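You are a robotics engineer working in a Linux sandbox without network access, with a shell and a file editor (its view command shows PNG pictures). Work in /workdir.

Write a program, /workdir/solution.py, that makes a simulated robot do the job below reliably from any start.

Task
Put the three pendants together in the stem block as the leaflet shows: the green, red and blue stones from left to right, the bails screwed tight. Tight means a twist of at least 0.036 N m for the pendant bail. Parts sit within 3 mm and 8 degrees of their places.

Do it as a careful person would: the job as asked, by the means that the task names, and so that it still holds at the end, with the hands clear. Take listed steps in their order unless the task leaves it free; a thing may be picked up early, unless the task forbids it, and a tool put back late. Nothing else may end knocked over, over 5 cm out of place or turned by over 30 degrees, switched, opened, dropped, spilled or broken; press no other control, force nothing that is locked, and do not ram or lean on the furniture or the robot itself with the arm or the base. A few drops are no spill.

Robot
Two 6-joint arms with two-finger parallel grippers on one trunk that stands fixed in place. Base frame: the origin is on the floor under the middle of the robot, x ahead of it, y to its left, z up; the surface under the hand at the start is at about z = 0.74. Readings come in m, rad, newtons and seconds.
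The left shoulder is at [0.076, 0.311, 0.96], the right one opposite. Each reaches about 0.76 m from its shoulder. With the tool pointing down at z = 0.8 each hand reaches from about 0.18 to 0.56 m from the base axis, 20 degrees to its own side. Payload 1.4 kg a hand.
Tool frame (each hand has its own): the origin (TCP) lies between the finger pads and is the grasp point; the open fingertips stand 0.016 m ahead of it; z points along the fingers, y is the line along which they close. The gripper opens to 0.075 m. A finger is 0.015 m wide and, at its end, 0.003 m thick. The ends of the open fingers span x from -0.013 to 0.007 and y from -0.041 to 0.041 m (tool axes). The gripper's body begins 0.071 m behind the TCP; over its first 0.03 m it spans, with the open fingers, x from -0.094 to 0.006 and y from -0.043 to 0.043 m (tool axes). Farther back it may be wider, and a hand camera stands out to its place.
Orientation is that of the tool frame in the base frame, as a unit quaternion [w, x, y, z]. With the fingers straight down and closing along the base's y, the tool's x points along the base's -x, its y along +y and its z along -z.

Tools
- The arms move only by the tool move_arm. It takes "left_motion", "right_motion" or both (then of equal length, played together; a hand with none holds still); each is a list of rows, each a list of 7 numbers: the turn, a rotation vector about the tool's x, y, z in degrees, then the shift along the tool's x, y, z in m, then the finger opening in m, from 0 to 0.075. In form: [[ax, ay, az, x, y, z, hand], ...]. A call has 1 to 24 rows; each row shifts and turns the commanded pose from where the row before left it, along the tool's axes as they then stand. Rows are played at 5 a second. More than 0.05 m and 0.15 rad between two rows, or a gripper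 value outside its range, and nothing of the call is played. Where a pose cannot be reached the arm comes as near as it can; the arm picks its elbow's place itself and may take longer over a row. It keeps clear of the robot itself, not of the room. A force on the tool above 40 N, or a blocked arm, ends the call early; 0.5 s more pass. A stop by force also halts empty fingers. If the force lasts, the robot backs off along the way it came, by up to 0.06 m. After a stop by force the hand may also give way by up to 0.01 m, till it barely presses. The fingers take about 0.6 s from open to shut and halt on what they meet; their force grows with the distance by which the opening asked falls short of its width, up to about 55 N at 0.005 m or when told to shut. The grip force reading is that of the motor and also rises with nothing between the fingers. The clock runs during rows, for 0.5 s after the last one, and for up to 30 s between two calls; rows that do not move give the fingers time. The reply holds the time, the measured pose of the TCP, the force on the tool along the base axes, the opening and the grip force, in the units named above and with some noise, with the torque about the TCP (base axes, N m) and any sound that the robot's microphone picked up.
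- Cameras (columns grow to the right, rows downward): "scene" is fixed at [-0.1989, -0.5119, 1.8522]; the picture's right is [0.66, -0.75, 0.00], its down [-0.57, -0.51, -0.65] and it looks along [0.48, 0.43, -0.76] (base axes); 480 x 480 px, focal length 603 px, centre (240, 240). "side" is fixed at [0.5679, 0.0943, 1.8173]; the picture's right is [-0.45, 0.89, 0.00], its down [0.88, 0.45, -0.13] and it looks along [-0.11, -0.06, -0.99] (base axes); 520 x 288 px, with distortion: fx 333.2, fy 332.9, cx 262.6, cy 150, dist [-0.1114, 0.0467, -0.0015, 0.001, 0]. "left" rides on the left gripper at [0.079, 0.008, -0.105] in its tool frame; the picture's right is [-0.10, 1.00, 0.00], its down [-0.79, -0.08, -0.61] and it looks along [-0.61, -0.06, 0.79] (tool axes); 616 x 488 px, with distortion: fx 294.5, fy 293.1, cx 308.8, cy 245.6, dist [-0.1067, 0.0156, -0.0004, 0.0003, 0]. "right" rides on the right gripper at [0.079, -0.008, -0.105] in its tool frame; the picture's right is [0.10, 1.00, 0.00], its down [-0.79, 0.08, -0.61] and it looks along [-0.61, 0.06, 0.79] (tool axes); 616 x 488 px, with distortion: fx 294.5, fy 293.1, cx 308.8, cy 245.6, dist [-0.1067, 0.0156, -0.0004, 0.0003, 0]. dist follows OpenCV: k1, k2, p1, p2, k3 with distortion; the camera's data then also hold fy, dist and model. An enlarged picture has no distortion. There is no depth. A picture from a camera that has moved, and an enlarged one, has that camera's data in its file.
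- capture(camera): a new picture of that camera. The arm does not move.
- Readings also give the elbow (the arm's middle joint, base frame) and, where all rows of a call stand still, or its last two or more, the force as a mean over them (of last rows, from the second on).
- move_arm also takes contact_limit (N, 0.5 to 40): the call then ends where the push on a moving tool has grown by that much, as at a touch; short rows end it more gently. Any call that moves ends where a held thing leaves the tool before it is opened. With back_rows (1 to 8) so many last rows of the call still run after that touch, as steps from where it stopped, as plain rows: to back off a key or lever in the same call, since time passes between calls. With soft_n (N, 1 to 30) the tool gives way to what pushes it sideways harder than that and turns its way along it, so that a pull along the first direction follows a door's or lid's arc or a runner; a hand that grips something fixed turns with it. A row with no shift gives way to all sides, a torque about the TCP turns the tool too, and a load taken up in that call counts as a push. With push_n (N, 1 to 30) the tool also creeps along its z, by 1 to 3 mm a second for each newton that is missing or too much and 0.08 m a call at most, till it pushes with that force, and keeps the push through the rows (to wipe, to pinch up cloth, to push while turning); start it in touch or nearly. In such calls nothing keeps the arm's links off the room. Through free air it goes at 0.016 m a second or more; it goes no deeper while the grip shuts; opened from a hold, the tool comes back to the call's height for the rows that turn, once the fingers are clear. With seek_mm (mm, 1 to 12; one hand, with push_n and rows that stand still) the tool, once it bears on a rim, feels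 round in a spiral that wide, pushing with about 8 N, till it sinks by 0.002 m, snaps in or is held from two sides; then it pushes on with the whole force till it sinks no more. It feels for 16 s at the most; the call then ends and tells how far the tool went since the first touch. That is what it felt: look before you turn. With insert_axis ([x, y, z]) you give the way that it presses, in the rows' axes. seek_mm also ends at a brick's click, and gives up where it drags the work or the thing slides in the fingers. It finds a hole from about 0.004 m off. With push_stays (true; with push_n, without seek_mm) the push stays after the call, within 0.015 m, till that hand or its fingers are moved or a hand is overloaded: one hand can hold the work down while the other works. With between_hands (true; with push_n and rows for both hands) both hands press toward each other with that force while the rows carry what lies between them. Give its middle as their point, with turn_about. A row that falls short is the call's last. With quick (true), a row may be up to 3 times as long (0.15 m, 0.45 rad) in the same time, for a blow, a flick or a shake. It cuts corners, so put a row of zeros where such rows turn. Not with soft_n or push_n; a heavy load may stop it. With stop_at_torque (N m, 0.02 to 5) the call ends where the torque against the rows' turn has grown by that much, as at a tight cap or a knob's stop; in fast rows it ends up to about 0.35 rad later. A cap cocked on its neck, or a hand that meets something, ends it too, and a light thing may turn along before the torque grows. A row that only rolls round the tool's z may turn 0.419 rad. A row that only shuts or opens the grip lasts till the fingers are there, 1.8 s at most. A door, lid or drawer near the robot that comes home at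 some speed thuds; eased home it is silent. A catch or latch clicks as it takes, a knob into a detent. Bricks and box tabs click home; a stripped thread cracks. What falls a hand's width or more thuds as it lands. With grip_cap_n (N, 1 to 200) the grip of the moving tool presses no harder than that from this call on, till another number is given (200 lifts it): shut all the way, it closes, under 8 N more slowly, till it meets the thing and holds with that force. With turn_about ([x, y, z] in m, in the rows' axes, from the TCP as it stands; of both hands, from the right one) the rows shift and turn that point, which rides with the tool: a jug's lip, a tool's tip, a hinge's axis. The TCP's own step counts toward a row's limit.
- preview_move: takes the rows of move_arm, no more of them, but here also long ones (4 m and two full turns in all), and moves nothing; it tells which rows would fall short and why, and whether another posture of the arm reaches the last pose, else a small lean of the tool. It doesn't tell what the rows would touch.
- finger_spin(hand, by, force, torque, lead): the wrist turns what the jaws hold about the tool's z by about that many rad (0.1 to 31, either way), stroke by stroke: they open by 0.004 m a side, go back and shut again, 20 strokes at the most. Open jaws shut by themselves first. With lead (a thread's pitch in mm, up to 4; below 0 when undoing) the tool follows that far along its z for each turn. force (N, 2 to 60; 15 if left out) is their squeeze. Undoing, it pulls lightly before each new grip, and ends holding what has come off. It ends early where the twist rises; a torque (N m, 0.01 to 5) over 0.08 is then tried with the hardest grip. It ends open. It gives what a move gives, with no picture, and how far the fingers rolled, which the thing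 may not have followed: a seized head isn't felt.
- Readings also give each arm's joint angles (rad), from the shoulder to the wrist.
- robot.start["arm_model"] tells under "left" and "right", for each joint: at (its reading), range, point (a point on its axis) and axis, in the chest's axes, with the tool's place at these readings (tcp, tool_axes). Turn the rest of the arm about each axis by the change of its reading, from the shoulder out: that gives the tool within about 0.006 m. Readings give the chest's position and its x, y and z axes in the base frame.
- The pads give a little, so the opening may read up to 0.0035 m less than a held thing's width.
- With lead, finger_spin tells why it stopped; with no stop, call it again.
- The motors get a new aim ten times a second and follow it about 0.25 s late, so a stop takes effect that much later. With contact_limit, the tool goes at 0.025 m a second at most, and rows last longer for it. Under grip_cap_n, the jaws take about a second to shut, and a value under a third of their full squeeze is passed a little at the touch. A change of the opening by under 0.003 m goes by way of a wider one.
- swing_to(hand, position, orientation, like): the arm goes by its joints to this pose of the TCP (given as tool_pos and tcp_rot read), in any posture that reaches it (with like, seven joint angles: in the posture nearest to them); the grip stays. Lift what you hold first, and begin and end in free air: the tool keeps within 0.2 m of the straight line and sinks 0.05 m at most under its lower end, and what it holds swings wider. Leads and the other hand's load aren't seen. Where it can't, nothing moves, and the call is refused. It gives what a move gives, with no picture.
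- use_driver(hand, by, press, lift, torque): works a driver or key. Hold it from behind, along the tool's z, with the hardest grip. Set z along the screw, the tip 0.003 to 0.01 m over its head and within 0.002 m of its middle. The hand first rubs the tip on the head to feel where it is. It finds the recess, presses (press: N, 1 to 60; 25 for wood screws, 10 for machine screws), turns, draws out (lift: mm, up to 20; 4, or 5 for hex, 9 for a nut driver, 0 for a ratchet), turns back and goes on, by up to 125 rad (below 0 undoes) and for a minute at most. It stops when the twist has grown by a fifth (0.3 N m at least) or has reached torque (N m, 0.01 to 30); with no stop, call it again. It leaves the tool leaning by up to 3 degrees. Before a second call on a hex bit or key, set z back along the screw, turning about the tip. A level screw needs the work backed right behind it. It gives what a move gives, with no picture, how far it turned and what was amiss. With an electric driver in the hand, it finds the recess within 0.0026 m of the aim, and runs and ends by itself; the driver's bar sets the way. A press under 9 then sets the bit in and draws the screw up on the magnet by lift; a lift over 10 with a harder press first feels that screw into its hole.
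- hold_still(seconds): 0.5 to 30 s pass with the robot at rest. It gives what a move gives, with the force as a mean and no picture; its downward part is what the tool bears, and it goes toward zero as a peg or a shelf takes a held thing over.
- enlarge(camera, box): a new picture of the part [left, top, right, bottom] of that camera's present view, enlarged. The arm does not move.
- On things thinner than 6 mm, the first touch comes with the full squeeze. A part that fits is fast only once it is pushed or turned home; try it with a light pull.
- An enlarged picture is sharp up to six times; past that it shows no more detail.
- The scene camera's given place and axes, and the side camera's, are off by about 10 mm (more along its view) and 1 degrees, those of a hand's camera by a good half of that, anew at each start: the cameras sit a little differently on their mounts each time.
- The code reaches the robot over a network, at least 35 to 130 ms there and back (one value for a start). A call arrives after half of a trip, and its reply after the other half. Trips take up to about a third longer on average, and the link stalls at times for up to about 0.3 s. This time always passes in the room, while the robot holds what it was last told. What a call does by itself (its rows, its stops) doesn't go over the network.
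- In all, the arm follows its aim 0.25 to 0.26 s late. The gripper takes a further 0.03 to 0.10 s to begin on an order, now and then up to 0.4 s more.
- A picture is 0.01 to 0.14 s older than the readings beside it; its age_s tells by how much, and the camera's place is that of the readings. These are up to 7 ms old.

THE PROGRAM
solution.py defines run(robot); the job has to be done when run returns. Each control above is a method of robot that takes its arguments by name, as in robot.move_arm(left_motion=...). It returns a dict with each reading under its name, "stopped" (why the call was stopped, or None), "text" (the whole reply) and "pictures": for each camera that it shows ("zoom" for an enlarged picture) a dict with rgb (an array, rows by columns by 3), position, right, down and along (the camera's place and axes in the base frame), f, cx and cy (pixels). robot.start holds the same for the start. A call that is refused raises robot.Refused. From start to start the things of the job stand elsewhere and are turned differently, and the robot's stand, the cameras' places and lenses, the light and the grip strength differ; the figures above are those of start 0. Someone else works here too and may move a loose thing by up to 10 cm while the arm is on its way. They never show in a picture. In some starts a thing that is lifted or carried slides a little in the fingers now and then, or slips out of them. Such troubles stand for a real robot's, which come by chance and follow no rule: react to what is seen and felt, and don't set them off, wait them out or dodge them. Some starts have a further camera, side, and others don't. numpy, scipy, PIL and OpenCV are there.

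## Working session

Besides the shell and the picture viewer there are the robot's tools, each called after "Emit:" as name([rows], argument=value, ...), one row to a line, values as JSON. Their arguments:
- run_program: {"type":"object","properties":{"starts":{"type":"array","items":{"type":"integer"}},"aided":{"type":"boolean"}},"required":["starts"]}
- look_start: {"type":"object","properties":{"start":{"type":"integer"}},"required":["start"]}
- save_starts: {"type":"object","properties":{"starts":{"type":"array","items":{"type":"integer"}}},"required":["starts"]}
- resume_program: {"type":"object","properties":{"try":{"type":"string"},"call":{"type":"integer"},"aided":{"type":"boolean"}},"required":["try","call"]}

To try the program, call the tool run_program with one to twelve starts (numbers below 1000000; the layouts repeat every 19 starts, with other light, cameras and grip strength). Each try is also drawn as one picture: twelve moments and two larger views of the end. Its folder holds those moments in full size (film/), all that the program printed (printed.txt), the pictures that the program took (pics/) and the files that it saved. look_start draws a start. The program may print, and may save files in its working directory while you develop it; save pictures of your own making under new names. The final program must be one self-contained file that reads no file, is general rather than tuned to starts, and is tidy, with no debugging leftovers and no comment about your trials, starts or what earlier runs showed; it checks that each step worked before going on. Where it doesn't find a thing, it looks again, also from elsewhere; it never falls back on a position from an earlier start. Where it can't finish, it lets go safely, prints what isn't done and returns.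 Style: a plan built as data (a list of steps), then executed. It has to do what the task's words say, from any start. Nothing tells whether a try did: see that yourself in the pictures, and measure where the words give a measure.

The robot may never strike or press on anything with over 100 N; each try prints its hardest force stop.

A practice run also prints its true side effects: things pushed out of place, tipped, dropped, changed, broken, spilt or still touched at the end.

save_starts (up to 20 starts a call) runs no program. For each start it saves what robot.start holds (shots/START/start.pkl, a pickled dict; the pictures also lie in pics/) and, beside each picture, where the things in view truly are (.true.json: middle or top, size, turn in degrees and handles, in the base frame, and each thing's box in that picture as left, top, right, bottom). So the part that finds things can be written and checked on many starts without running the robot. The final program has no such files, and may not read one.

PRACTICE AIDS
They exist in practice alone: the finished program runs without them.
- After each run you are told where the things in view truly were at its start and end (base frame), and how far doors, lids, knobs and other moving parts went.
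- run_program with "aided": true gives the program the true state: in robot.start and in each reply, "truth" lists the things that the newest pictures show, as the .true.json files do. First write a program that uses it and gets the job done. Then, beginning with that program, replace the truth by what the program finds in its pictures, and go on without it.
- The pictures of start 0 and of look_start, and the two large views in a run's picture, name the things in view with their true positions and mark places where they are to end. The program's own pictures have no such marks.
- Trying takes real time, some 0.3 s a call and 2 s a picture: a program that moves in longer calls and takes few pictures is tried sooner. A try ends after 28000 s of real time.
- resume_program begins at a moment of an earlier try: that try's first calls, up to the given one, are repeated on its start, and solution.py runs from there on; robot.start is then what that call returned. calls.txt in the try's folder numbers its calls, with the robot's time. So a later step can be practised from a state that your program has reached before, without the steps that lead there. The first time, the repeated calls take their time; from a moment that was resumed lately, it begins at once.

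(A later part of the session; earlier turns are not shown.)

```bash
cd /workdir && cat src/50_scene.py src/40_belief.py
```

```text
GRID_STEP = 2 * MM
GRID = np.stack(np.meshgrid(np.arange(.17, .8, GRID_STEP), np.arange(-.62, .62, GRID_STEP), indexing="ij"), -1)
WOOD_TINT, GREY_TINT = np.array([.7, -.47]), np.array([.2, .33])
SLABS = {**{f"{side} board": (BOARDS[side], WOOD_TINT, GRID[..., 1] * sign > .05) for side, sign in SIDES.items()},
         "block": (BLOCK, GREY_TINT, True)}
STONE_TINTS = {"green": np.array([-1.3, -.45]), "red": np.array([2.2, -.25]), "blue": np.array([-.1, 1.7])}
FACETS = unit(np.array([way for way in itertools.product((-1, 0, 1), (-1, 0, 1), (0, 1)) if any(way)]))


def behind_box(eye, points, solid):
    """Whether the lines from the eye to the points run into a box."""
    ends = (np.array([solid.min(0), solid.max(0)])[:, None] - eye) / (points - eye + 1e-12)
    return np.maximum(ends.min(0).max(-1), 0) < np.minimum(ends.max(0).min(-1), 1.002)


class Scene(Belief):
    """The belief about the arms and the things, and how pictures bear on it."""

    def __init__(self):
        super().__init__()
        self.shapes, self.table_tints = {}, {}
        self.doubt_arms()

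    def doubt_arms(self):
        """Give the arms' errors their full uncertainty, keeping the present estimates."""
        for side in SIDES:
            parent = None
            for link, value, deviations in (("base", arm_base(side), spread((14, 8, 4), (.4, 1, .1))),
                                            ("joints", JOINT_ERRORS, JOINT_SPREAD),
                                            ("tool", np.eye(4), spread(.5, .15)),
                                            ("camera", camera_mount(side), spread(6, .45))):
                self.put((side, link), self.values.get((side, link), value), deviations, parent)
                parent = side, link

    def add(self, name, shape, frame, deviations, parent=None):
        self.shapes[name] = shape
        self.put(name, frame, deviations, parent)

    def hang(self, name, parent, deviations, frame=None):
        """Let a thing ride with another one from now on."""
        frame = self.frame(name) if frame is None else frame
        self.put(name, inverse(self.frame(parent)) @ frame, deviations, parent)

    def forget(self, name):
        """Take a thing out of the scene; its last pose is kept."""
        self.shapes.pop(name, None)
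        self.hang(name, None, np.zeros(6))

    def slabs(self):
        return [name for name in self.shapes if name in SLABS]

    def points(self, name):
        return carry(self.frame(name), np.concatenate(self.shapes[name].solids))

    def floor(self, place):
        """The height of the surface under a place."""
        tops = [0] + [self.frame(name)[2, 3] - TABLE for name, shape in self.shapes.items()
                      if shape is LOWER_DOME.shape and norm((place - self.frame(name)[:3, 3])[:2]) < 10 * MM]
        for name in self.slabs():
            spot = carry(inverse(self.frame(name)), place)[:2]
            for solid in (*self.shapes[name].solids, *self.shapes[name].fixtures):
                low, high = solid[:, :2].min(0), solid[:, :2].max(0)
                if ((low < spot) & (spot < high) & (high - low > .02)).all():
                    tops.append(solid[:, 2].max())
        return TABLE + max(tops)

    def room(self, *ignored):
        """A measure of how near some points come to the table and the things on it."""
        walls = []
        for name, shape in self.shapes.items():
            if name not in ignored:
                frame = self.frame(name)
                normals = FACETS @ rot(yaw_of(frame) * Z).T
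                walls += [np.c_[normals, (carry(frame, solid) @ normals.T).max(0)] for solid in (*shape.solids, *shape.fixtures)]
        normals, offsets = np.split(np.array(walls), [3], -1)

        def clearance(points):
            low = points[points[:, 2] < TABLE + .1]
            return (normals @ low.T - offsets).max(1).min(initial=points[:, 2].min() - TABLE)
        return clearance

    def camera(self, view):
        """Go to the moment of a view; gives the name of its camera."""
        self.read(view.side, view.reading)
        return view.side, "camera"

    def hider(self, view, others=(), own=None):
        """A test for points in the camera frame that lie behind the hand, the other things or a thing's own fixtures."""
        world = inverse(self.frame(self.camera(view)))
        tool = inverse(self.values[view.side, "camera"])
        hand = [Cone(carry(tool, solid)) for solid in finger_solids(view.reading.opening) + [HAND_BODY]]
        things, boxes = [], []
        for name in others:
            frame, shape = world @ self.frame(name), self.shapes[name]
            solids = shape.solids if name != own else ()
            if shape.fixtures:
                boxes += [(inverse(frame), solid) for solid in (*solids, *shape.fixtures)]
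            elif view.shows(frame[:3, 3], -200):
                things += [Cone(carry(frame, solid)) for solid in solids]

        def hidden(points):
            covered = np.any([cone.covers(points, .004 + 2 / view.focal) for cone in hand], 0)
            for cone in things:
                covered |= cone.covers(points, 2 / view.focal) & (norm(points) > cone.distance)
            for back, solid in boxes:
                covered |= behind_box(back[:3, 3], carry(back, points), solid)
            return covered
        return hidden

    def exposure(self, view, name):
        """The share of a thing that a view should show."""
        frame = self.relative(name, self.camera(view))[0]
        return view.exposure(self.shapes[name], frame, self.hider(view, self.shapes, name)) * view.shows(frame[:3, 3])

    def match(self, view, name):
        """Fit a thing in a view; None if too little of it shows."""
        return view.fit(self.shapes[name], *self.expect(name, self.camera(view)), self.hider(view, self.shapes, name))

    def see(self, view, name, play=None):
        """Fit a thing, which may have moved by some play, and take the result in. Gives its merit; zero if it is not there."""
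        fit = self.match(view, name)
        for scale, enough in ((1, .8), (3, .6)):
            if play is not None and fit and fit.merit < enough:
                with self.supposing():
                    self.loosen(name, scale * play)
                    moved = self.match(view, name)
                if moved and moved.merit > max(.65, fit.merit + .15):
                    self.loosen(name, scale * play * moved.differs(fit))
                    fit = moved
        if fit is None or fit.merit < .5:
            return 0
        self.absorb(name, self.camera(view), fit, 1 if name in SLABS else .1)
        return fit.merit

    def see_fingers(self, view):
        """Find how the camera sits on the hand from the fingers' outline."""
        names = (view.side, "tool"), self.camera(view)
        frame, covariance = self.expect(*names)
        fit = view.fit(Shape(finger_solids(view.reading.opening), cue=(-1, .5, .5)), frame, covariance,
                       lambda points: carry(inverse(frame), points)[:, 2] < -.035)
        if fit is None or fit.support < .65:
            return False
        self.absorb(*names, fit)
        return True

    def top_view(self, view, height):
        """A view's tones on the grid at some height, relative to the table's, and where it shows the grid."""
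        eye = self.frame(self.camera(view))
        points = carry(inverse(eye), np.dstack([GRID, np.full(GRID.shape[:2], height)]))
        shown = view.shows(points) & (norm(points) < 2 * (eye[2, 3] - height))
        shown[shown] = ~self.hider(view)(points[shown])
        tones = view.sample(cv2.GaussianBlur(view.tones, None, 1), view.project(points))
        seen = tones[shown]
        table = np.median(seen[seen[:, 1] < np.percentile(seen[:, 1], 15) + .15], 0)
        self.table_tints.setdefault(view.side, table[1:])
        return tones - table, shown

    def find_slab(self, views, name):
        """Enter a board or the block where the views show a rectangle of its size and tint."""
        shape, tint, allowed = SLABS[name]
        votes, counts = np.zeros((2, *GRID.shape[:2]), np.float32)
        for view in views:
            tones, shown = self.top_view(view, TABLE + .01)
            votes += shown * np.where((norm(tones[..., 1:] - tint) < .5 * norm(tint)) & (tones[..., 0] < .9), 1, -1)
            counts += shown
        best = -np.inf, None
        window = GRID[:161, :161] - GRID[80, 80]
        for yaw in (np.arange(-180, 0, 5) if shape is BLOCK else np.arange(-125, -54, 5)) * DEG:
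            beyond = (np.abs(window @ rot(yaw * Z)[:2, :2]) - shape.solids[0].max(0)[:2]).max(-1)
            inner, outer = beyond < .001, (beyond > .006) & (beyond < .026)
            match = cv2.filter2D(votes / np.maximum(counts, 1), -1, inner / inner.sum() - .5 * outer / outer.sum(),
                                 borderType=cv2.BORDER_CONSTANT) * allowed
            if match.max() > best[0]:
                best = match.max(), level_pose(*GRID.reshape(-1, 2)[match.argmax()], TABLE, yaw)
        reverse = name in self.shapes and self.frame(name)[:3, 0] @ best[1][:3, 0] < 0
        self.add(name, shape, best[1] @ level_pose(0, 0, 0, np.pi * reverse), spread((25, 25, 0), (0, 0, 8)))

    def confirm(self, views, name):
        """Whether some views show a board or the block about where it is thought to be; the clearest are taken in first."""
        def worth(view):
            fit = self.match(view, name)
            return fit.merit * view.shows(carry(fit.frame, self.shapes[name].solids[0])).mean() if fit else 0
        ranking = sorted(((worth(view), view) for view in views), key=lambda pair: -pair[0])
        return ranking[1][0] > .7 and sum(self.see(view, name) for _, view in ranking) > 3

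    def blobs(self, view):
        """The stones and the unknown metal things in a view: (colour or "metal", place, area)."""
        eye = self.frame(self.camera(view))
        pixels = np.stack(np.meshgrid(*[np.arange(0, n, 2.0) for n in view.size]), -1)
        rays = view.rays(pixels)
        falls = -rays @ eye[2, :3]
        points = rays * ((eye[2, 3] - TABLE - .01) / np.maximum(falls, 1e-3))[..., None]
        places = carry(eye, points)
        shown = (falls > .45 * norm(rays)) & ((places[..., :2] > GRID[0, 0]) & (places[..., :2] < GRID[-1, -1])).all(-1)
        tones = cv2.GaussianBlur(view.tones, None, max(.8, .6 * MM * view.focal / (eye[2, 3] - TABLE)))[::2, ::2]
        known = [name for name, shape in self.shapes.items() if shape not in BOARDS.values()]
        shown[shown] = ~self.hider(view)(points[shown])
        bare = shown.copy()
        bare[shown] = ~self.hider(view, known)(2 * points[shown])
        tints = tones[..., 1:] - self.table_tints[view.side]
        off_ground = tints - np.clip(tints @ WOOD_TINT / (WOOD_TINT @ WOOD_TINT), 0, 1.4)[..., None] * WOOD_TINT
        masks = {colour: (norm(tints - tint) < .6 * norm(tint)) | ((unit(tints) @ unit(tint) > .93) & (norm(tints) > norm(tint)))
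                 for colour, tint in STONE_TINTS.items()}
        masks = {colour: mask & (norm(off_ground) > .45) for colour, mask in masks.items()}
        stones = cv2.dilate(np.any(list(masks.values()), 0).astype(np.uint8), np.ones((7, 7))) > 0
        masks["metal"] = (off_ground @ unit(GREY_TINT) > .17) & bare & ~stones
        areas = (2 * points[..., 2] / view.focal) ** 2 / norm(rays)
        found = []
        for label, mask in masks.items():
            count, numbers = cv2.connectedComponents(cv2.dilate((mask & shown).astype(np.uint8), np.ones((3, 3))))
            for number in range(1, count):
                blob = (numbers == number) & mask & shown
                if 25 * MM ** 2 < areas[blob].sum() < 1600 * MM ** 2:
                    found.append((label, places[blob].mean(0), areas[blob].sum()))
        return found

    def resting_poses(self, view, kind, spot):
        """The poses in which a part may lie on the line of sight to a spot, each with its deviations."""
        eye = self.frame(self.camera(view))[:3, 3]
        for floor, (height, tip, roll) in itertools.product(TABLE + FLOORS, kind.rests):
            middle = eye + (spot - eye) * (floor + height * MM - eye[2]) / (spot[2] - eye[2])
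            if any(abs(self.floor(middle + 6 * MM * way) - floor) < 2 * MM for way in (X, -X, Y, -Y)):
                for yaw in range(0, 360, 30) if tip == 90 else range(0, 180, 30) if kind in (STEM, BAIL) else [0]:
                    yield (pose(middle, rot(yaw * DEG * Z) @ rot(tip * DEG * Y) @ rot(roll * DEG * Z)),
                           spread((4, 4, .5), 12 if tip == 90 else (.5, .5, 12)))

    def bore_axes(self, views, name):
        """Axes with z along a stone's bore, from the dark spot on it."""
        ring, place = lathe((1, 0), sides=12) / MM, self.frame(name)[:3, 3]
        probes = np.r_[1.2 * ring + 5.4 * Z, 3.3 * ring + 5.8 * Z] * MM
        turns = np.array([rot(np.array([x, y, 0]) * DEG) for x in range(-100, 101, 4) for y in range(-100, 101, 4) if np.hypot(x, y) < 102])
        darkness = np.zeros(len(turns))
        for view, end in itertools.product(views, (1, -1)):
            eye = self.frame(self.camera(view))
            points = carry(inverse(eye), place + end * probes @ turns.transpose(0, 2, 1))
            light = np.log(view.sample(cv2.GaussianBlur(view.rgb.max(-1), None, 1), view.project(points)) + 5)
            step = np.clip(np.percentile(light[:, 12:] - light[:, :12], 25, axis=1), -.1, .4)
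            shown = ~self.hider(view, self.shapes, name)(points.mean(1))
            darkness += step * shown * np.clip(4 * end * turns[:, :, 2] @ unit(eye[:3, 3] - place) - 1, 0, 1)
        best = turns[darkness.argmax()]
        return best if best[2, 2] < np.cos(15 * DEG) else np.eye(3)

    def discover(self, views, name, kind, seeds):
        """Enter a part in the likeliest of some poses, if the views bear one of them out."""
        def enter(seed, views):
            self.add(name, kind.shape, *seed)
            return np.mean([self.see(view, name) for view in views if self.exposure(view, name) > .5] or 0)

        def merit(seed, views):
            with self.supposing():
                return enter(seed, views)
        seeds = sorted(seeds, key=lambda seed: -merit(seed, views[:1]))[:5]
        best, seed = max(((merit(seed, views), seed) for seed in seeds), key=lambda pair: pair[0], default=(0, None))
        if best < .55:
            return False
        enter(seed, views)
        if kind is STONE:
            axes = self.bore_axes(views, name)
            enter((pose(self.frame(name)[:3, 3], axes), spread((1, 1, .5), .5 if axes[2, 2] == 1 else 5)), views)
        return True

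    def plate_vote(self, view):
        """Positive if a view shows the block's plate at its front or a bare back; negative for the reverse."""
        block = self.expect("block", self.camera(view))[0]
        hidden, vote = self.hider(view, self.shapes.keys() - {"block"}), 0
        for sign in (1, -1):
            face = np.array([(x, -27.5 * sign, 10) for x in range(-30, 31, 5)]) * MM
            points = carry(block, face)
            points = points[view.shows(points) & ~hidden(points)]
            if len(points) > 5 and -sign * unit(inverse(block)[:3, 3] - face.mean(0))[1] > .25:
                vote += sign * (2 * np.mean(view.sample(view.tones, view.project(points)[None])[..., 2] < -.9) - 1)
        return vote

# ---------------------------------------------------------------- what is where

@dataclass
class Reading:
    """An arm as its motors tell it."""
    joints: np.ndarray
    sense: np.ndarray  # which way each joint has just turned, from -1 to 1
    opening: float

    def gains(self):
        """How offsets, sag, backlash, slack and drift add to the read angles."""
        return np.hstack([np.eye(6), np.diag(gravity_torques(self.joints)), np.diag(self.sense), np.eye(6), np.eye(6)])


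def spread(shift, turn):
    """Standard deviations of a pose, from mm and degrees (one value, or one for each axis)."""
    return np.r_[np.broadcast_to(shift, 3) * MM, np.broadcast_to(turn, 3) * DEG]


SLACK = np.array([1.6, .8, 1.0, 1.3, 1.5, 2.0, 1.5, 2, 2, 3, 3, 3]) * 1e-3
JOINT_ERRORS = np.r_[np.zeros(6), 0, .0007, .0005, .005, .011, 0, -.002, -.0008, 0, 0, -.001, 0, np.zeros(12)]
JOINT_SPREAD = np.r_[.012, .02, .02, .07, .05, .05, 0, .001, .002, .005, .006, .01, np.full(6, .0007), SLACK]


class Belief:
    """A Kalman filter over the arms' joint errors and over poses that hang from one another."""

    def __init__(self):
        self.values, self.parents, self.slots, self.readings = {}, {}, {}, {}
        self.covariance = np.zeros((0, 0))

    def put(self, name, value, deviations, parent=None):
        """Set an entry anew, forgetting what was known of it."""
        if name not in self.slots:
            size = len(self.covariance)
            self.slots[name] = np.arange(size, size + len(deviations))
            self.covariance = np.pad(self.covariance, (0, len(deviations)))
        self.values[name], self.parents[name] = value, parent
        self.covariance[self.slots[name]] = self.covariance[:, self.slots[name]] = 0
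        self.loosen(name, deviations)

    def loosen(self, name, deviations):
        self.covariance[self.slots[name], self.slots[name]] += deviations ** 2

    @contextlib.contextmanager
    def supposing(self):
        """Whatever is put or taken in within this context is undone afterwards."""
        kept = {key: value.copy() for key, value in vars(self).items()}
        try:
            yield
        finally:
            vars(self).update(kept)

    def read(self, side, reading):
        """Take an arm's new reading; slack changes with any move of a joint, drift with the arm's posture."""
        if reading is self.readings.get(side):
            return
        name = side, "joints"
        turned = reading.joints - self.readings.get(side, reading).joints
        kept = np.exp(-np.r_[np.abs(turned) / .02, np.full(6, norm(turned) / 1.5)] - .005)
        slack = self.slots[name][-12:]
        self.values[name] = self.values[name] * np.r_[np.ones(18), kept]
        self.covariance[slack] *= kept[:, None]
        self.covariance[:, slack] *= kept
        self.covariance[slack, slack] += (1 - kept ** 2) * SLACK ** 2
        self.readings[side] = reading

    def trace(self, name):
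        """An entry's pose in the world, and the twist of that pose for each unknown."""
        if name is None:
            return np.eye(4), np.zeros((6, len(self.covariance)))
        frame, twists = self.trace(self.parents[name])
        value = self.values[name]
        if value.ndim == 1:
            reading = self.readings[name[0]]
            gains = reading.gains()
            tool, origins, turns = chain(reading.joints + gains @ value)
            axes = np.einsum("jab,jb->ja", turns, AXES) @ frame[:3, :3].T
            twists[:, self.slots[name]] = np.c_[np.cross(carry(frame, origins), axes), axes].T @ gains
            return frame @ tool, twists
        axes, frame = frame[:3, :3], frame @ value
        twists[:, self.slots[name]] = np.block([[axes, cross_matrix(frame[:3, 3]) @ axes], [np.zeros((3, 3)), axes]])
        return frame, twists

    def frame(self, name):
        return self.trace(name)[0]

    def relative(self, name, viewer):
        """An entry's pose in the viewer's frame, and the nudge of that pose for each unknown."""
        (frame, twists), (eye, eye_twists) = self.trace(name), self.trace(viewer)
        shift, turn = np.split(twists - eye_twists, 2)
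        return inverse(eye) @ frame, np.r_[eye[:3, :3].T @ (shift - cross_matrix(frame[:3, 3]) @ turn), eye[:3, :3].T @ turn]

    def expect(self, name, viewer):
        frame, slopes = self.relative(name, viewer)
        return frame, slopes @ self.covariance @ slopes.T

    def absorb(self, name, viewer, fit, weight=1.0):
        """Take in a fitted pose."""
        information, pull = weight * fit.information, weight * fit.pull
        start, change = dict(self.values), np.zeros(len(self.covariance))
        for _ in range(3):
            frame, slopes = self.relative(name, viewer)
            shared = self.covariance @ slopes.T
            gain = shared @ np.linalg.inv(np.eye(6) + information @ slopes @ shared)
            change = gain @ (information @ (gap(fit.frame, frame) + slopes @ change) + pull)
            for key, value in start.items():
                step = change[self.slots[key]]
                self.values[key] = value + step if value.ndim == 1 else nudged(value, step)
        self.covariance = self.covariance - gain @ information @ shared.T
        self.covariance = (self.covariance + self.covariance.T) / 2
```

```bash
cd /workdir && cat src/60_arm.py src/20_shapes.py tools/wrap.py tmp/cur.py
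```

```text
# ---------------------------------------------------------------- moving an arm

FRICTION = np.array([4, 13, 9, 8, 6.5, 6]) * 1e-3  # the shoulder's is for a load of 10 N m
STROKE = np.array([0, 16, 16, -32, 0, 0]) * 1e-3    # lowers the tool by about a centimetre
PINCH = np.array([.4, 0, 12]) * MM
CRUISE = TABLE + .11


def bearing(side, place):
    """The direction from an arm's base to a place."""
    x, y = (place - arm_base(side)[:3, 3])[:2]
    return np.arctan2(y, x)


class Arm:
    """An arm, steered in the scene's frame. Each joint's command leads it by what its friction holds back."""

    def __init__(self, robot, scene, side):
        self.robot, self.scene, self.side = robot, scene, side
        self.tool, self.eye = (side, "tool"), (side, "camera")
        self.opening, self.in_step, self.parked = OPEN, False, False
        self.friction, self.sense = FRICTION, np.zeros(6)
        self.note(robot.start)

    def note(self, reply, command=None):
        """Take in a reply. Without a command, the motors' aim is only roughly known."""
        sign = SIDES[self.side]
        angles = np.delete(reply[f"{self.side}_joint angles"], 2) - np.pi / 2 * np.array([0, 0, 1, 1, 1, 0])
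        joints = angles * (-sign, 1, 1, 1, sign, sign)
        tool, origins, turns = chain(joints)
        slopes = np.cross(np.einsum("jab,jb->ja", turns, AXES), tool[:3, 3] - origins).T
        joints += np.linalg.pinv(slopes) @ (reply[f"{self.side}_tool_pos"] - (arm_base(self.side) @ tool)[:3, 3])
        self.command = joints if command is None else command
        self.in_step &= self.command is command
        self.reading = Reading(joints, np.zeros(6), reply[f"{self.side}_gripper_width"])
        self.force = norm(reply[f"{self.side}_force"])
        self.scene.read(self.side, self.reading)

    def frame(self):
        self.scene.read(self.side, self.reading)
        return self.scene.frame(self.tool)

    def joints_for(self, goal, margin=0.0):
        """The angles that the motors read with the tool at a pose; None if it is out of reach."""
        values = self.scene.values
        true = joints = solve_joints(inverse(values[self.side, "base"]) @ goal @ inverse(values[self.tool]))
        if true is None:
            return None
        for _ in range(1 if margin else 3):
            joints = true - Reading(joints, np.zeros(6), 0).gains() @ values[self.side, "joints"]
        return joints if ((joints > LOWEST + margin) & (joints < HIGHEST - margin)).all() else None

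    def joints_near(self, goal):
        """The angles for a pose, with the fingers tilted outwards as far as it takes to reach it."""
        hinge = rot(bearing(self.side, goal[:3, 3]) * Z) @ Y
        for tilt in np.arange(0, 60, 2) * DEG:
            joints = self.joints_for(nudged(goal, np.r_[0, 0, 0, -tilt * hinge]))
            if joints is not None:
                return joints
        raise Trouble(f"the {self.side} arm cannot reach {goal[:3, 3].round(3)}")

    def leads(self, joints, ways):
        """How far the commands must be ahead of the joints to turn them these ways, or to leave them at rest."""
        leads = ways * self.friction
        leads[1] = (leads[1] - .0025) * gravity_torques(joints)[1] / 10
        return leads

    def play(self, commands, pace=.03, rest=1, **options):
        """Go through a list of joint commands."""
        turn = .25 if options.get("quick") else .11
        path = [chain(self.command)[0]]
        for start, end in itertools.pairwise([self.command, *commands]):
            middle = chain((start + end) / 2)[0]
            ways = 2 * np.array([gap(middle, path[-1]), gap(chain(end)[0], middle)])
            count = int(np.ceil(max(*norm(ways[:, :3]) / pace, *norm(ways[:, 3:]) / turn) - 1e-6))
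            path += [chain(joints)[0] for joints in np.linspace(start, end, count + 1)[1:]]
        steps = [inverse(here) @ there for here, there in itertools.pairwise(path)] + rest * [np.eye(4)]
        rows = [np.r_[rotvec(step[:3, :3]) / DEG, step[:3, 3], self.opening].tolist() for step in steps]
        for first in range(0, len(rows), 24):
            reply = self.robot.move_arm(**{f"{self.side}_motion": rows[first:first + 24]}, **options)
            hitch = reply["stopped"] or "out of reach" in reply["text"] and "out of reach"
            self.note(reply, None if hitch else commands[-1])
            self.parked = False
            if hitch:
                raise Trouble(f"the {self.side} arm stopped: {hitch}")

    def follow(self, route, pace=.008, free=True, **options):
        """Take the joints through a list of angles. In free air, learn from how far they fall short."""
        commands, ways, run, self.sense = [], None, np.zeros(6), .6 * self.sense
        for here, there in itertools.pairwise([self.reading.joints, *route]):
            before, ways = ways, np.sign(there - here) * (np.abs(there - here) > FRICTION / 4)
            run = run * (ways == before) + np.abs(there - here)
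            self.sense = np.clip(self.sense + (there - here) / .008, -1, 1)
            commands += [joints + self.leads(joints, ways) for joints in (here, there)[np.array_equal(ways, before):]]
        self.play(commands, pace, **options)
        if free:
            short = (run > FRICTION) * np.abs(ways) * (self.command - self.reading.joints - self.leads(self.reading.joints, ways))
            short /= max(1, norm(gap(chain(self.command - short)[0], chain(self.command)[0])[:3]) / .004)
            self.friction = np.clip(self.friction + .08 * ways * np.clip(short, -FRICTION, FRICTION), .6 * FRICTION, 1.6 * FRICTION)
            self.command = self.command - .35 * short

    def eased(self):
        """The present leads, cut down so that the joints do not creep on."""
        joints = self.reading.joints
        return np.clip(self.command - joints, self.leads(joints, -.4), self.leads(joints, .4))

    def hold(self):
        self.play([self.reading.joints + self.eased()], rest=0)

    def grip(self, opening, force=200):
        self.hold()
        self.opening = opening
        self.play([self.command], rest=2, grip_cap_n=force)

    def swing(self, goal):
        """A wide move through free air; it also makes the motors' aim known."""
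        command = self.joints_near(goal)
        aim = arm_base(self.side) @ chain(command)[0]
        turn = Rotation.from_matrix(aim[:3, :3]).as_quat()[[3, 0, 1, 2]]
        reply = self.robot.swing_to(hand=self.side, position=aim[:3, 3].tolist(), orientation=turn.tolist())
        self.in_step, self.parked, self.sense = True, False, np.clip((command - self.reading.joints) / .02, -1, 1)
        self.note(reply, command)
        self.play([self.command])

    def travel(self, goal):
        """Up, over and down to a pose."""
        if self.frame()[2, 3] < CRUISE - .01:
            self.lift(CRUISE - self.frame()[2, 3], pace=.02)
        if not self.in_step:
            self.swing(raised(self.frame(), .02))
        start, first = self.frame(), self.reading.joints
        over = raised(goal, max(0, CRUISE - goal[2, 3]))
        last = self.joints_near(over)
        ends, route = [chain(joints)[0][:3, 3] for joints in (first, last)], []
        for share in np.linspace(0, 1, 3 + int(norm(over[:3, 3] - start[:3, 3]) / .028))[1:]:
            between = first + share * (last - first)
            straight = solve_joints(pose(ends[0] + share * (ends[1] - ends[0]), chain(between)[0][:3, :3]))
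            route.append(straight if straight is not None and ((straight > LOWEST) & (straight < HIGHEST)).all() else between)
        drop = over[2, 3] - goal[2, 3]
        route += [self.joints_near(raised(goal, height)) for height in np.arange(0, drop, .02)[::-1]]
        self.follow(route, .03, rest=2)

    def glide(self, *goals, **options):
        """Straight moves from pose to pose."""
        route = []
        for here, goal in itertools.pairwise([self.frame(), *goals]):
            way = gap(goal, here)
            route += [self.joints_near(nudged(here, share * way)) for share in np.linspace(0, 1, 2 + int(norm(way[:3]) / .016))[1:]]
        self.follow(route, **options)

    def miss(self, goal, focus=PINCH):
        return carry(goal, focus) - carry(self.frame(), focus)

    def approach(self, goal, focus=PINCH, tolerance=.5 * MM):
        """Come down on a pose by the same short stroke, till a point on the tool is in place."""
        there = carry(goal, focus)
        for _ in range(5):
            if norm(gap(goal, self.frame())[3:]) < 1.2 * DEG:
                here = carry(self.frame(), focus)
                goal = pose(there, rot((bearing(self.side, there) - bearing(self.side, here)) * Z)) @ pose(-here) @ self.frame()
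            joints = self.joints_near(goal)
            self.follow([joints - STROKE, joints])
            if norm(self.miss(goal, focus) * (1, 1, .5)) < tolerance:
                return

    def sink(self, depth, lag=3.5 * MM):
        """Go straight down in short steps, till the tool is held back by some lag."""
        start = self.frame()
        lead = np.where(STROKE, self.command - self.reading.joints, self.eased())
        for drop in np.linspace(min(depth, .007), depth, 1 + int(max(0, depth - .003) / .005)):
            self.play([self.joints_near(raised(start, -drop)) + lead], pace=.004)
            if norm(self.miss(raised(start, -drop))) > lag:
                return

    def twist(self, goals, torque):
        """Turn through some poses; tells whether that ended early against so much torque."""
        try:
            self.glide(*goals, free=False, quick=True, stop_at_torque=torque)
        except Trouble as trouble:
            return "torque grew" in str(trouble)
        return False

    def wiggle(self):
        """Bear down lightly and push round in a circle, to free something that jams."""
        middle, lead = raised(self.frame(), -2 * MM), self.leads(self.reading.joints, np.sign(STROKE) / 2)
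        self.play([self.joints_near(pose(aside) @ middle) + lead for aside in [*lathe((5, 0), (5, 0), sides=8), np.zeros(3)]])

    def lift(self, height, **options):
        self.glide(raised(self.frame(), height), free=False, **options)

    def park(self):
        if not self.parked:
            sign = SIDES[self.side]
            self.travel(pose((.25, .42 * sign, .95), hand_axes(.5 * sign)))
            self.parked = True

    def look(self, points=None, margin=.02):
        """A view from the hand's camera, whole or enlarged on some points."""
        lens = self.robot.start["pictures"][self.side]
        size = np.array(lens["rgb"].shape[1::-1])
        middle = half = size / 2
        if points is not None:
            seen = carry(inverse(self.frame() @ self.scene.values[self.eye]), points)
            flat = seen[:, :2] / seen[:, 2:]
            pixels = flat / (1 + .107 * norm(flat)[:, None] ** 2) * lens["f"] + (lens["cx"], lens["cy"])
            extent = np.ptp(pixels, axis=0) + 2 * margin * lens["f"] / seen[:, 2].mean()
            half = half * np.clip((extent / size).max(), 1 / 5, 1)
            middle = np.clip((pixels.min(0) + pixels.max(0)) / 2, half, size - half)
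        reply = self.robot.enlarge(camera=self.side, box=np.r_[middle - half, middle + half].round().astype(int).tolist())
        return View(reply["pictures"]["zoom"], self.side, replace(self.reading, sense=self.sense))

# ---------------------------------------------------------------- shapes (written in mm)

def box(length, width, bottom, top, x=0.0, y=0.0):
    corners = itertools.product((x - length / 2, x + length / 2), (y - width / 2, y + width / 2), (bottom, top))
    return np.array(list(corners)) * MM


def lathe(*profile, sides=40):
    """The points of a solid of revolution about z, from (radius, height) pairs."""
    angles = np.arange(sides) * 2 * np.pi / sides
    return np.array([(r * np.cos(a), r * np.sin(a), z) for r, z in profile for a in angles]) * MM


def arc(radius, angle, count, centre=0.0):
    return [(centre + radius * np.cos(a), radius * np.sin(a)) for a in np.linspace(-angle, angle, count) * DEG]


@dataclass(frozen=True, eq=False)
class Shape:
    solids: list            # convex pieces that make up the silhouette
    upper_marks: list = ()  # flat figures seen from +z
    lower_marks: list = ()  # flat figures seen from -z
    cue: tuple = None       # how the inside differs from the outside, in tones; None for any way
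    fixtures: list = ()     # further pieces that are only in the hand's way


@dataclass(frozen=True, eq=False)
class Kind:
    """A kind of part. Its frame is at its middle, with z as it points up in the pendant."""
    shape: Shape
    width: float    # across the grip
    grip: float     # where it is held, above its middle
    mouth: float    # where it first meets the pin or socket, above its middle
    seat: float     # where its middle ends up, above the table
    let_go: float   # from how far above its seat it may slide home by itself
    squeeze: float  # the grip force
    rests: tuple    # the ways in which it can lie about: (height of its middle, turn about y, turn about its own z)
    steady: float   # from how many degrees of tilt it rights itself
    area: tuple     # the least and the most that it covers in a picture
    slant: int = 41  # at how many degrees to the fingers it can still be seated


def board(*fixtures):
    return Shape([box(220, 200, 0, 9)], [box(220, 200, 9, 9)], cue=(0, 1, -.5), fixtures=fixtures)


def dome(up):
    """A pierced dome with its hub up (1) or down (-1)."""
    outside = [lathe((r, up * z)) for r, z in ((20.4, -2.8), (18.2, -2.8), (4.7, 4.4))]
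    inside = [lathe((r, up * z)) for r, z in ((20.4, -4.5), (18.2, -4.5), (4.8, 2.6))]
    profile = [(r, up * z) for r, z in ((20.4, -4.5), (20.4, -2.8), (14, 1), (10, 2.7), (4.7, 4.4))]
    return Shape([lathe(*profile)], *(outside, inside)[::up])


TABLE = 0.74
FLOORS = np.array([0, 9, 20.5, 39]) * MM  # the table, a board, the block, a dome on its stem
SLOTS = (-70, 0, 70)
BOARDS = {"left": board(box(200, 30, 9, 21, y=65), *[box(10, 10, 9, 25, x, y) for x in SLOTS for y in (0, -65)]),
          "right": board(*[box(10, 10, 9, 33, x, 40) for x in SLOTS], *[box(14, 14, 9, 20, x, -45) for x in SLOTS])}
BLOCK = Shape([box(219.7, 53.7, 0, 19.9)], [box(219.7, 53.7, 19.9, 19.9)] + [box(13, 13, 19.9, 19.9, x) for x in SLOTS],
              cue=(-.2, 1, 1), fixtures=[box(86, 3, 0, 20.5, y=-27.5)])
BLOCK_TOP, PIN_TIP = 20 * MM, 59 * MM
STEM = Kind(Shape([np.r_[box(9, 9, -25, -25), box(12, 12, -23.5, -.8), box(10.4, 10.4, .5, .5)],
                   lathe((1.45, .5), (1.45, 24.2), (.8, 25))]),
            *np.array([12, -5, -25, 34, -1]) * MM, 40, ((25, 0, 0), (6, 90, 0)), 16, (40, 650))
LOWER_DOME = Kind(dome(-1), *np.array([40, 3.2, -4.5, 39, 2]) * MM, 15, ((4.5, 0, 0), (4.5, 180, 0)), 78, (300, 1600))
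STONE = Kind(Shape([lathe(*arc(6.8, 65, 15))], [lathe((2, 5.4))], [lathe((2, -5.4))]),
             *np.array([13, 0, -6.2, 43, 5]) * MM, 20, ((6.3, 0, 0),), 18, (60, 260))
UPPER_DOME = Kind(dome(1), *np.array([40, -2, 2.6, 48, 2.5]) * MM, 15, LOWER_DOME.rests, 78, LOWER_DOME.area)
BAIL = Kind(Shape([lathe((5.8, -12), (6.4, -11.4), (6.4, -3.3), (3, .3)),
                   lathe(*arc(1.15, 90, 5, centre=5), sides=24)[:, [0, 2, 1]] + 6.1 * MM * Z],
                  [lathe((6.3, -3.3))], [lathe((5.8, -12)), lathe((2.7, -12))]),
            *np.array([12, -6, -12, 64.5, 1]) * MM, 20, ((12, 0, 0), (6.2, 90, 25), (6.2, 90, 90), (6.2, 90, 155)), 26, (70, 700), 28)

OPEN = 75 * MM
FINGER = [MM * np.array([(5.5, 0, 16), (-4.9, 0, 16), (5.5, 0, 2.2), (-17.3, 0, 2.3), (-1.5, 2.9, -49.5),
                         (-63.2, 2.95, -49.4), (5.9, 2, 16.7), (5.9, 3, 15.6), (6.1, 7.6, -11.3)]),
          MM * np.array([(6.1, 7.6, -11.3), (6.3, 23.4, -49.5), (4, 4.9, -49.5), (-50, 23.4, -49.5)])]
HEEL = MM * np.array([(-70, 0, -49.5), (-70, 24, -49.5), (-33, 0, -11.3), (-33, 7.6, -11.3)])
HAND_BODY = box(108, 136, -100, -50, x=-42)


def finger_solids(opening, pieces=FINGER):
    return [(piece + opening / 2 * Y) * (1, sign, 1) for sign in (1, -1) for piece in pieces]


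def camera_mount(side):
    along, right = unit(np.array([-.6091, -.0598 * SIDES[side], .7909])), np.array([-.0977 * SIDES[side], .9952, 0])
    right = unit(right - along * (right @ along))
    return pose((.0792, .0076 * SIDES[side], -.1047), np.c_[right, np.cross(along, right), along])


def edge_points(solid, spacing):
    """Points along all the lines between a solid's corners."""
    points = np.concatenate([np.linspace(a, b, 2 + int(norm(b - a) / spacing)) for a, b in itertools.combinations(solid, 2)])
    return np.r_[solid, points[np.unique(np.round(points / spacing), axis=0, return_index=True)[1]]]


HAND_BULK = {side: np.array([HAND_BODY - 20 * MM * Z, carry(camera_mount(side), box(48, 48, -28, 2))]) for side in SIDES}


@functools.cache
def hand_points(side, opening):
    return np.concatenate([edge_points(solid, 5 * MM) for solid in finger_solids(opening, [FINGER[0], np.r_[FINGER[1], HEEL]])]
                          + [edge_points(solid, 15 * MM) for solid in HAND_BULK[side]])


# ======== development wrapper
import pickle, traceback, sys, time
np.set_printoptions(precision=1, suppress=True, linewidth=220)
TXT, REPLIES, HOOK = [], [], {}
def log(*a): TXT.append(f"{len(REPLIES)+OFFSET:4d} " + " ".join(str(x) for x in a))
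def mm(v): return (np.asarray(v) * 1e3).round(1)
class Recorder:
    def __init__(s, robot): s._r = robot; s.start = robot.start; s.Refused = robot.Refused
    def __getattr__(s, n):
        def call(**k):
            try: r = getattr(s._r, n)(**k)
            except s.Refused as e: log("REFUSED", n, e); raise
            q = dict(r); q["pictures"] = {c: {a: b for a, b in p.items() if a != "rgb"} for c, p in r.get("pictures", {}).items()}
            REPLIES.append((n, k, q))
            t = r.get("text", "")
            if r.get("t", 0) > CAP: log("TROUBLE time cap"); raise SystemExit
            if n not in ("move_arm", "enlarge", "swing_to") or r.get("stopped") or "sound" in t.lower():
                log("!!", n, r.get("stopped"), " | ".join(l for l in t.split("\n") if not l.startswith(("left_", "right_", "chest"))))
            return r
        return call
def patch(cls, name, after=None, before=None):
    f = getattr(cls, name)
    def g(*a, **k):
        if before: before(*a, **k)
        r = f(*a, **k)
        if after: after(r, *a, **k)
        return r
    setattr(cls, name, g)
def tiltof(T): return round(np.arccos(np.clip(T[2, 2], -1, 1)) / DEG, 1)
_match = Scene.match
def match(s, view, name):
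    exp = s.expect(name, s.camera(view))[0]; f = _match(s, view, name)
    if sys._getframe(2).f_code.co_name == "enter" and sys._getframe(3).f_code.co_name == "merit": return f
    if f is not None and sys._getframe(1).f_code.co_name == "see":
        R = s.frame(s.camera(view))[:3, :3]; g = gap(f.frame, exp)
        log(f"    fit {name}: sup {f.support:.2f} sur {f.surprise:.1f} d", mm(R @ g[:3]), (R @ g[3:] / DEG).round(1), "" if f.merit >= .5 else "REJ")
        if "fit" in HOOK: HOOK["fit"](s, view, name, exp, f)
    elif f is None and name not in s.slabs() and sys._getframe(1).f_code.co_name == "see": log(f"    fit {name}: none")
    return f
Scene.match = match
def _glide(r, s, *goals, **k):
    goal = goals[-1]; focus = sys._getframe(2).f_locals.get("focus", PINCH)
    log(f"  glide {s.side[0]} miss", mm(s.miss(goal, focus)), (gap(goal, s.frame())[3:] / DEG).round(1), "z", mm(carry(s.frame(), focus)[2] - TABLE), "lead", mm(s.command - s.reading.joints).round().astype(int), "F", REPLIES[-1][2].get(s.side + "_force"), "Tz", REPLIES[-1][2].get(s.side + "_torque")[2], "w", mm(s.reading.opening))
patch(Arm, "glide", _glide)
def _follow(r, s, *a, **k):
    f = sys._getframe(2)
    if f.f_code.co_name == "approach":
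        goal, focus = f.f_locals["goal"], f.f_locals["focus"]
        log(f"  stroke {s.side[0]} miss", mm(s.miss(goal, focus)), (gap(goal, s.frame())[3:] / DEG).round(1), "lead", mm(s.command - s.reading.joints).round().astype(int), "q3", s.reading.joints[2].round(2))
patch(Arm, "follow", _follow)
def _play(r, s, *a, **k):
    f = sys._getframe(2)
    if f.f_code.co_name == "sink": log("  sink", mm(f.f_locals["drop"]), "went", -mm(s.miss(f.f_locals["start"])), "F", REPLIES[-1][2].get(s.side + "_force"))
patch(Arm, "play", _play)
def _held(r, s, *others, **k):
    f = sys._getframe(2)
    if f.f_code.co_name != "insert": f = f.f_back
    arm = s.held[0]
    if f.f_code.co_name == "insert": log("   mouth off", -mm(arm.miss(*f.f_locals["goal"](0))), (gap(f.f_locals["goal"](0)[0], arm.frame())[3:] / DEG).round(1), *true_error(s))
def true_error(s):
    T = REPLIES[-1][2].get("truth")
    if not T: return ()
    T = T if isinstance(T, list) else T.get("things", T)
    part = s.held[1]; p = s.scene.frame(part.name)[:3, 3]; b = carry(s.scene.frame("block"), .01 * Z)
    own = [t for t in T if part.name.split()[-1] in t["name"] and "block" not in t["name"]]; blk = [np.array(t["centre"]) for t in T if "block" in t["name"]]
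    if not own or not blk: return ()
    t = min(own, key=lambda t: norm(t["centre"] - blk[0] - (p - b)))
    return "true-believed", mm(t["centre"] - blk[0] - (p - b)), "tilt", t["tilt"], "stems", [t["tilt"] for t in T if t["name"] == "pendant stem" and norm(t["centre"] - blk[0]) < .09]
patch(Job, "check_held", _held)
patch(Job, "recover", None, lambda s: log("RECOVER"))
patch(Job, "set_down", None, lambda s: log("SETDOWN"))
patch(Arm, "travel", lambda r, s, goal, **k: log(f"  travel {s.side[0]}", mm(goal[:3, 3]), "tilt", round(180 - tiltof(goal)), "miss", mm(s.miss(goal)), "w", mm(s.reading.opening)))
patch(Arm, "grip", lambda r, s, *a, **k: log(f"  grip {s.side[0]}", a, "->", mm(s.reading.opening), REPLIES[-1][2].get(s.side + "_grip_force")))
def _put(r, s, name, v, dev, parent=None):
    if isinstance(name, str) and isinstance(parent, tuple) and sys._getframe(2).f_code.co_name == "pick": log(f"   = {name} before", mm(v[:3, 3]), "axis", (np.arcsin(v[:2, 2]) / DEG).round(1), "yaw", round(yaw_of(v) / DEG, 1))
patch(Belief, "put", _put)
def _obs(r, s, arm, *names, **k):
    for n in names[:1]:
        if n in s.scene.shapes:
            v = s.scene.values[n]; log(f"   = {n} in {s.scene.parents[n]}", mm(v[:3, 3]), "axis", (np.arcsin(v[:2, 2]) / DEG).round(1), "yaw", round(yaw_of(v) / DEG, 1))
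    if sys._getframe(2).f_code.co_name == "has_taken": v = sys._getframe(2).f_locals; log("   PULL", mm(-arm.miss(v["low"])), mm(gap(s.scene.frame(names[1]), v["resting"])[:3]), names[1] in r)
patch(Job, "observe", _obs)
patch(Job, "identify", lambda r, s, part, place: log("identify", part.name, mm(place), r, *((mm(s.scene.frame(part.name)[:3, 3]), tiltof(s.scene.frame(part.name))) if r else ())))
patch(Scene, "discover", lambda r, s, views, n, *a: log("   = discover", n, r, *((mm(s.values[n][:3, 3]), "tilt", tiltof(s.frame(n)), "yaw", round(yaw_of(s.frame(n)) / DEG)) if r else ())))
_init = Trouble.__init__
def tinit(s, *a): log("TROUBLE", *a); _init(s, *a)
Trouble.__init__ = tinit
class Saver(pickle.Pickler):
    def persistent_id(s, o):
        if isinstance(o, Recorder): return ("robot",)
        if isinstance(o, View): return ("view",)
        if isinstance(o, Part): return ("part", o.name)
        if isinstance(o, type) and globals().get(o.__name__) is o: return ("class", o.__name__)
        if isinstance(o, Shape): return ("shape", [k for k, v in SHAPES.items() if v is o][0])
SHAPES = dict(BOARDS, block=BLOCK, **{p.name: p.kind.shape for p in PARTS})
def load_state(path, robot):
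    class Loader(pickle.Unpickler):
        def persistent_load(s, i):
            return robot if i[0] == "robot" else None if i[0] == "view" else globals()[i[1]] if i[0] == "class" else SHAPES[i[1]] if i[0] == "shape" else [p for p in PARTS if p.name == i[1]][0]
    return Loader(open(path, "rb")).load()
_run, OFFSET = run, 0
def run(robot):
    global OFFSET, Job
    rec = Recorder(robot); first = 0
    if RESUME:
        OFFSET, first, start, job = load_state(RESUME, rec); rec.start = start
        J = Job; Job = lambda robot: job
    def wrapped_step(k, title, step):
        def f(job, *a):
            global Job
            if RESUME: Job = J
            log("STEP", k, title, "t", next((r[2]["t"] for r in REPLIES[::-1] if "t" in r[2]), 0))
            start = dict(rec.start, pictures={c: dict(p, rgb=np.zeros((*p["rgb"].shape[:2], 0))) for c, p in rec.start["pictures"].items()})
            if "fit" not in HOOK: Saver(open(f"state{k:02d}_{len(REPLIES) + OFFSET}.pkl", "wb")).dump((len(REPLIES) + OFFSET, k, start, job))
            return step(job, *a)
        return f
    PLAN[:] = [(t, wrapped_step(k, t, f), *a) for k, (t, f, *a) in enumerate(PLAN) if k >= first and (STEPS is None or k in STEPS)]
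    t0 = time.process_time()
    try: _run(rec)
    except SystemExit: pass
    except Exception: log(traceback.format_exc()); print(traceback.format_exc()[-120:])
    finally:
        log("END cpu", round(time.process_time() - t0))
        if "fit" not in HOOK:
            open("log.txt", "w").write("\n".join(TXT) + "\n"); pickle.dump((robot.start, REPLIES), open("log.pkl", "wb"))
            for l in [l for l in TXT if "TROUBLE" in l and "torque" not in l][:6]: print(l[:110])
"""cur.py RUN from to pattern"""
import sys,re;sys.path.insert(0,'/workdir/tools')
from rp import *
run,a,b=sys.argv[1],int(sys.argv[2]),int(sys.argv[3])
m=replay(run,a,b,True)
print(run,*[re.sub(r' +',' ',l)[:110] if 'Trace' not in l else l for l in m.TXT if int(l.split()[0])>=a and re.search(sys.argv[4]+'|Trace',l)],sep='\n')
```

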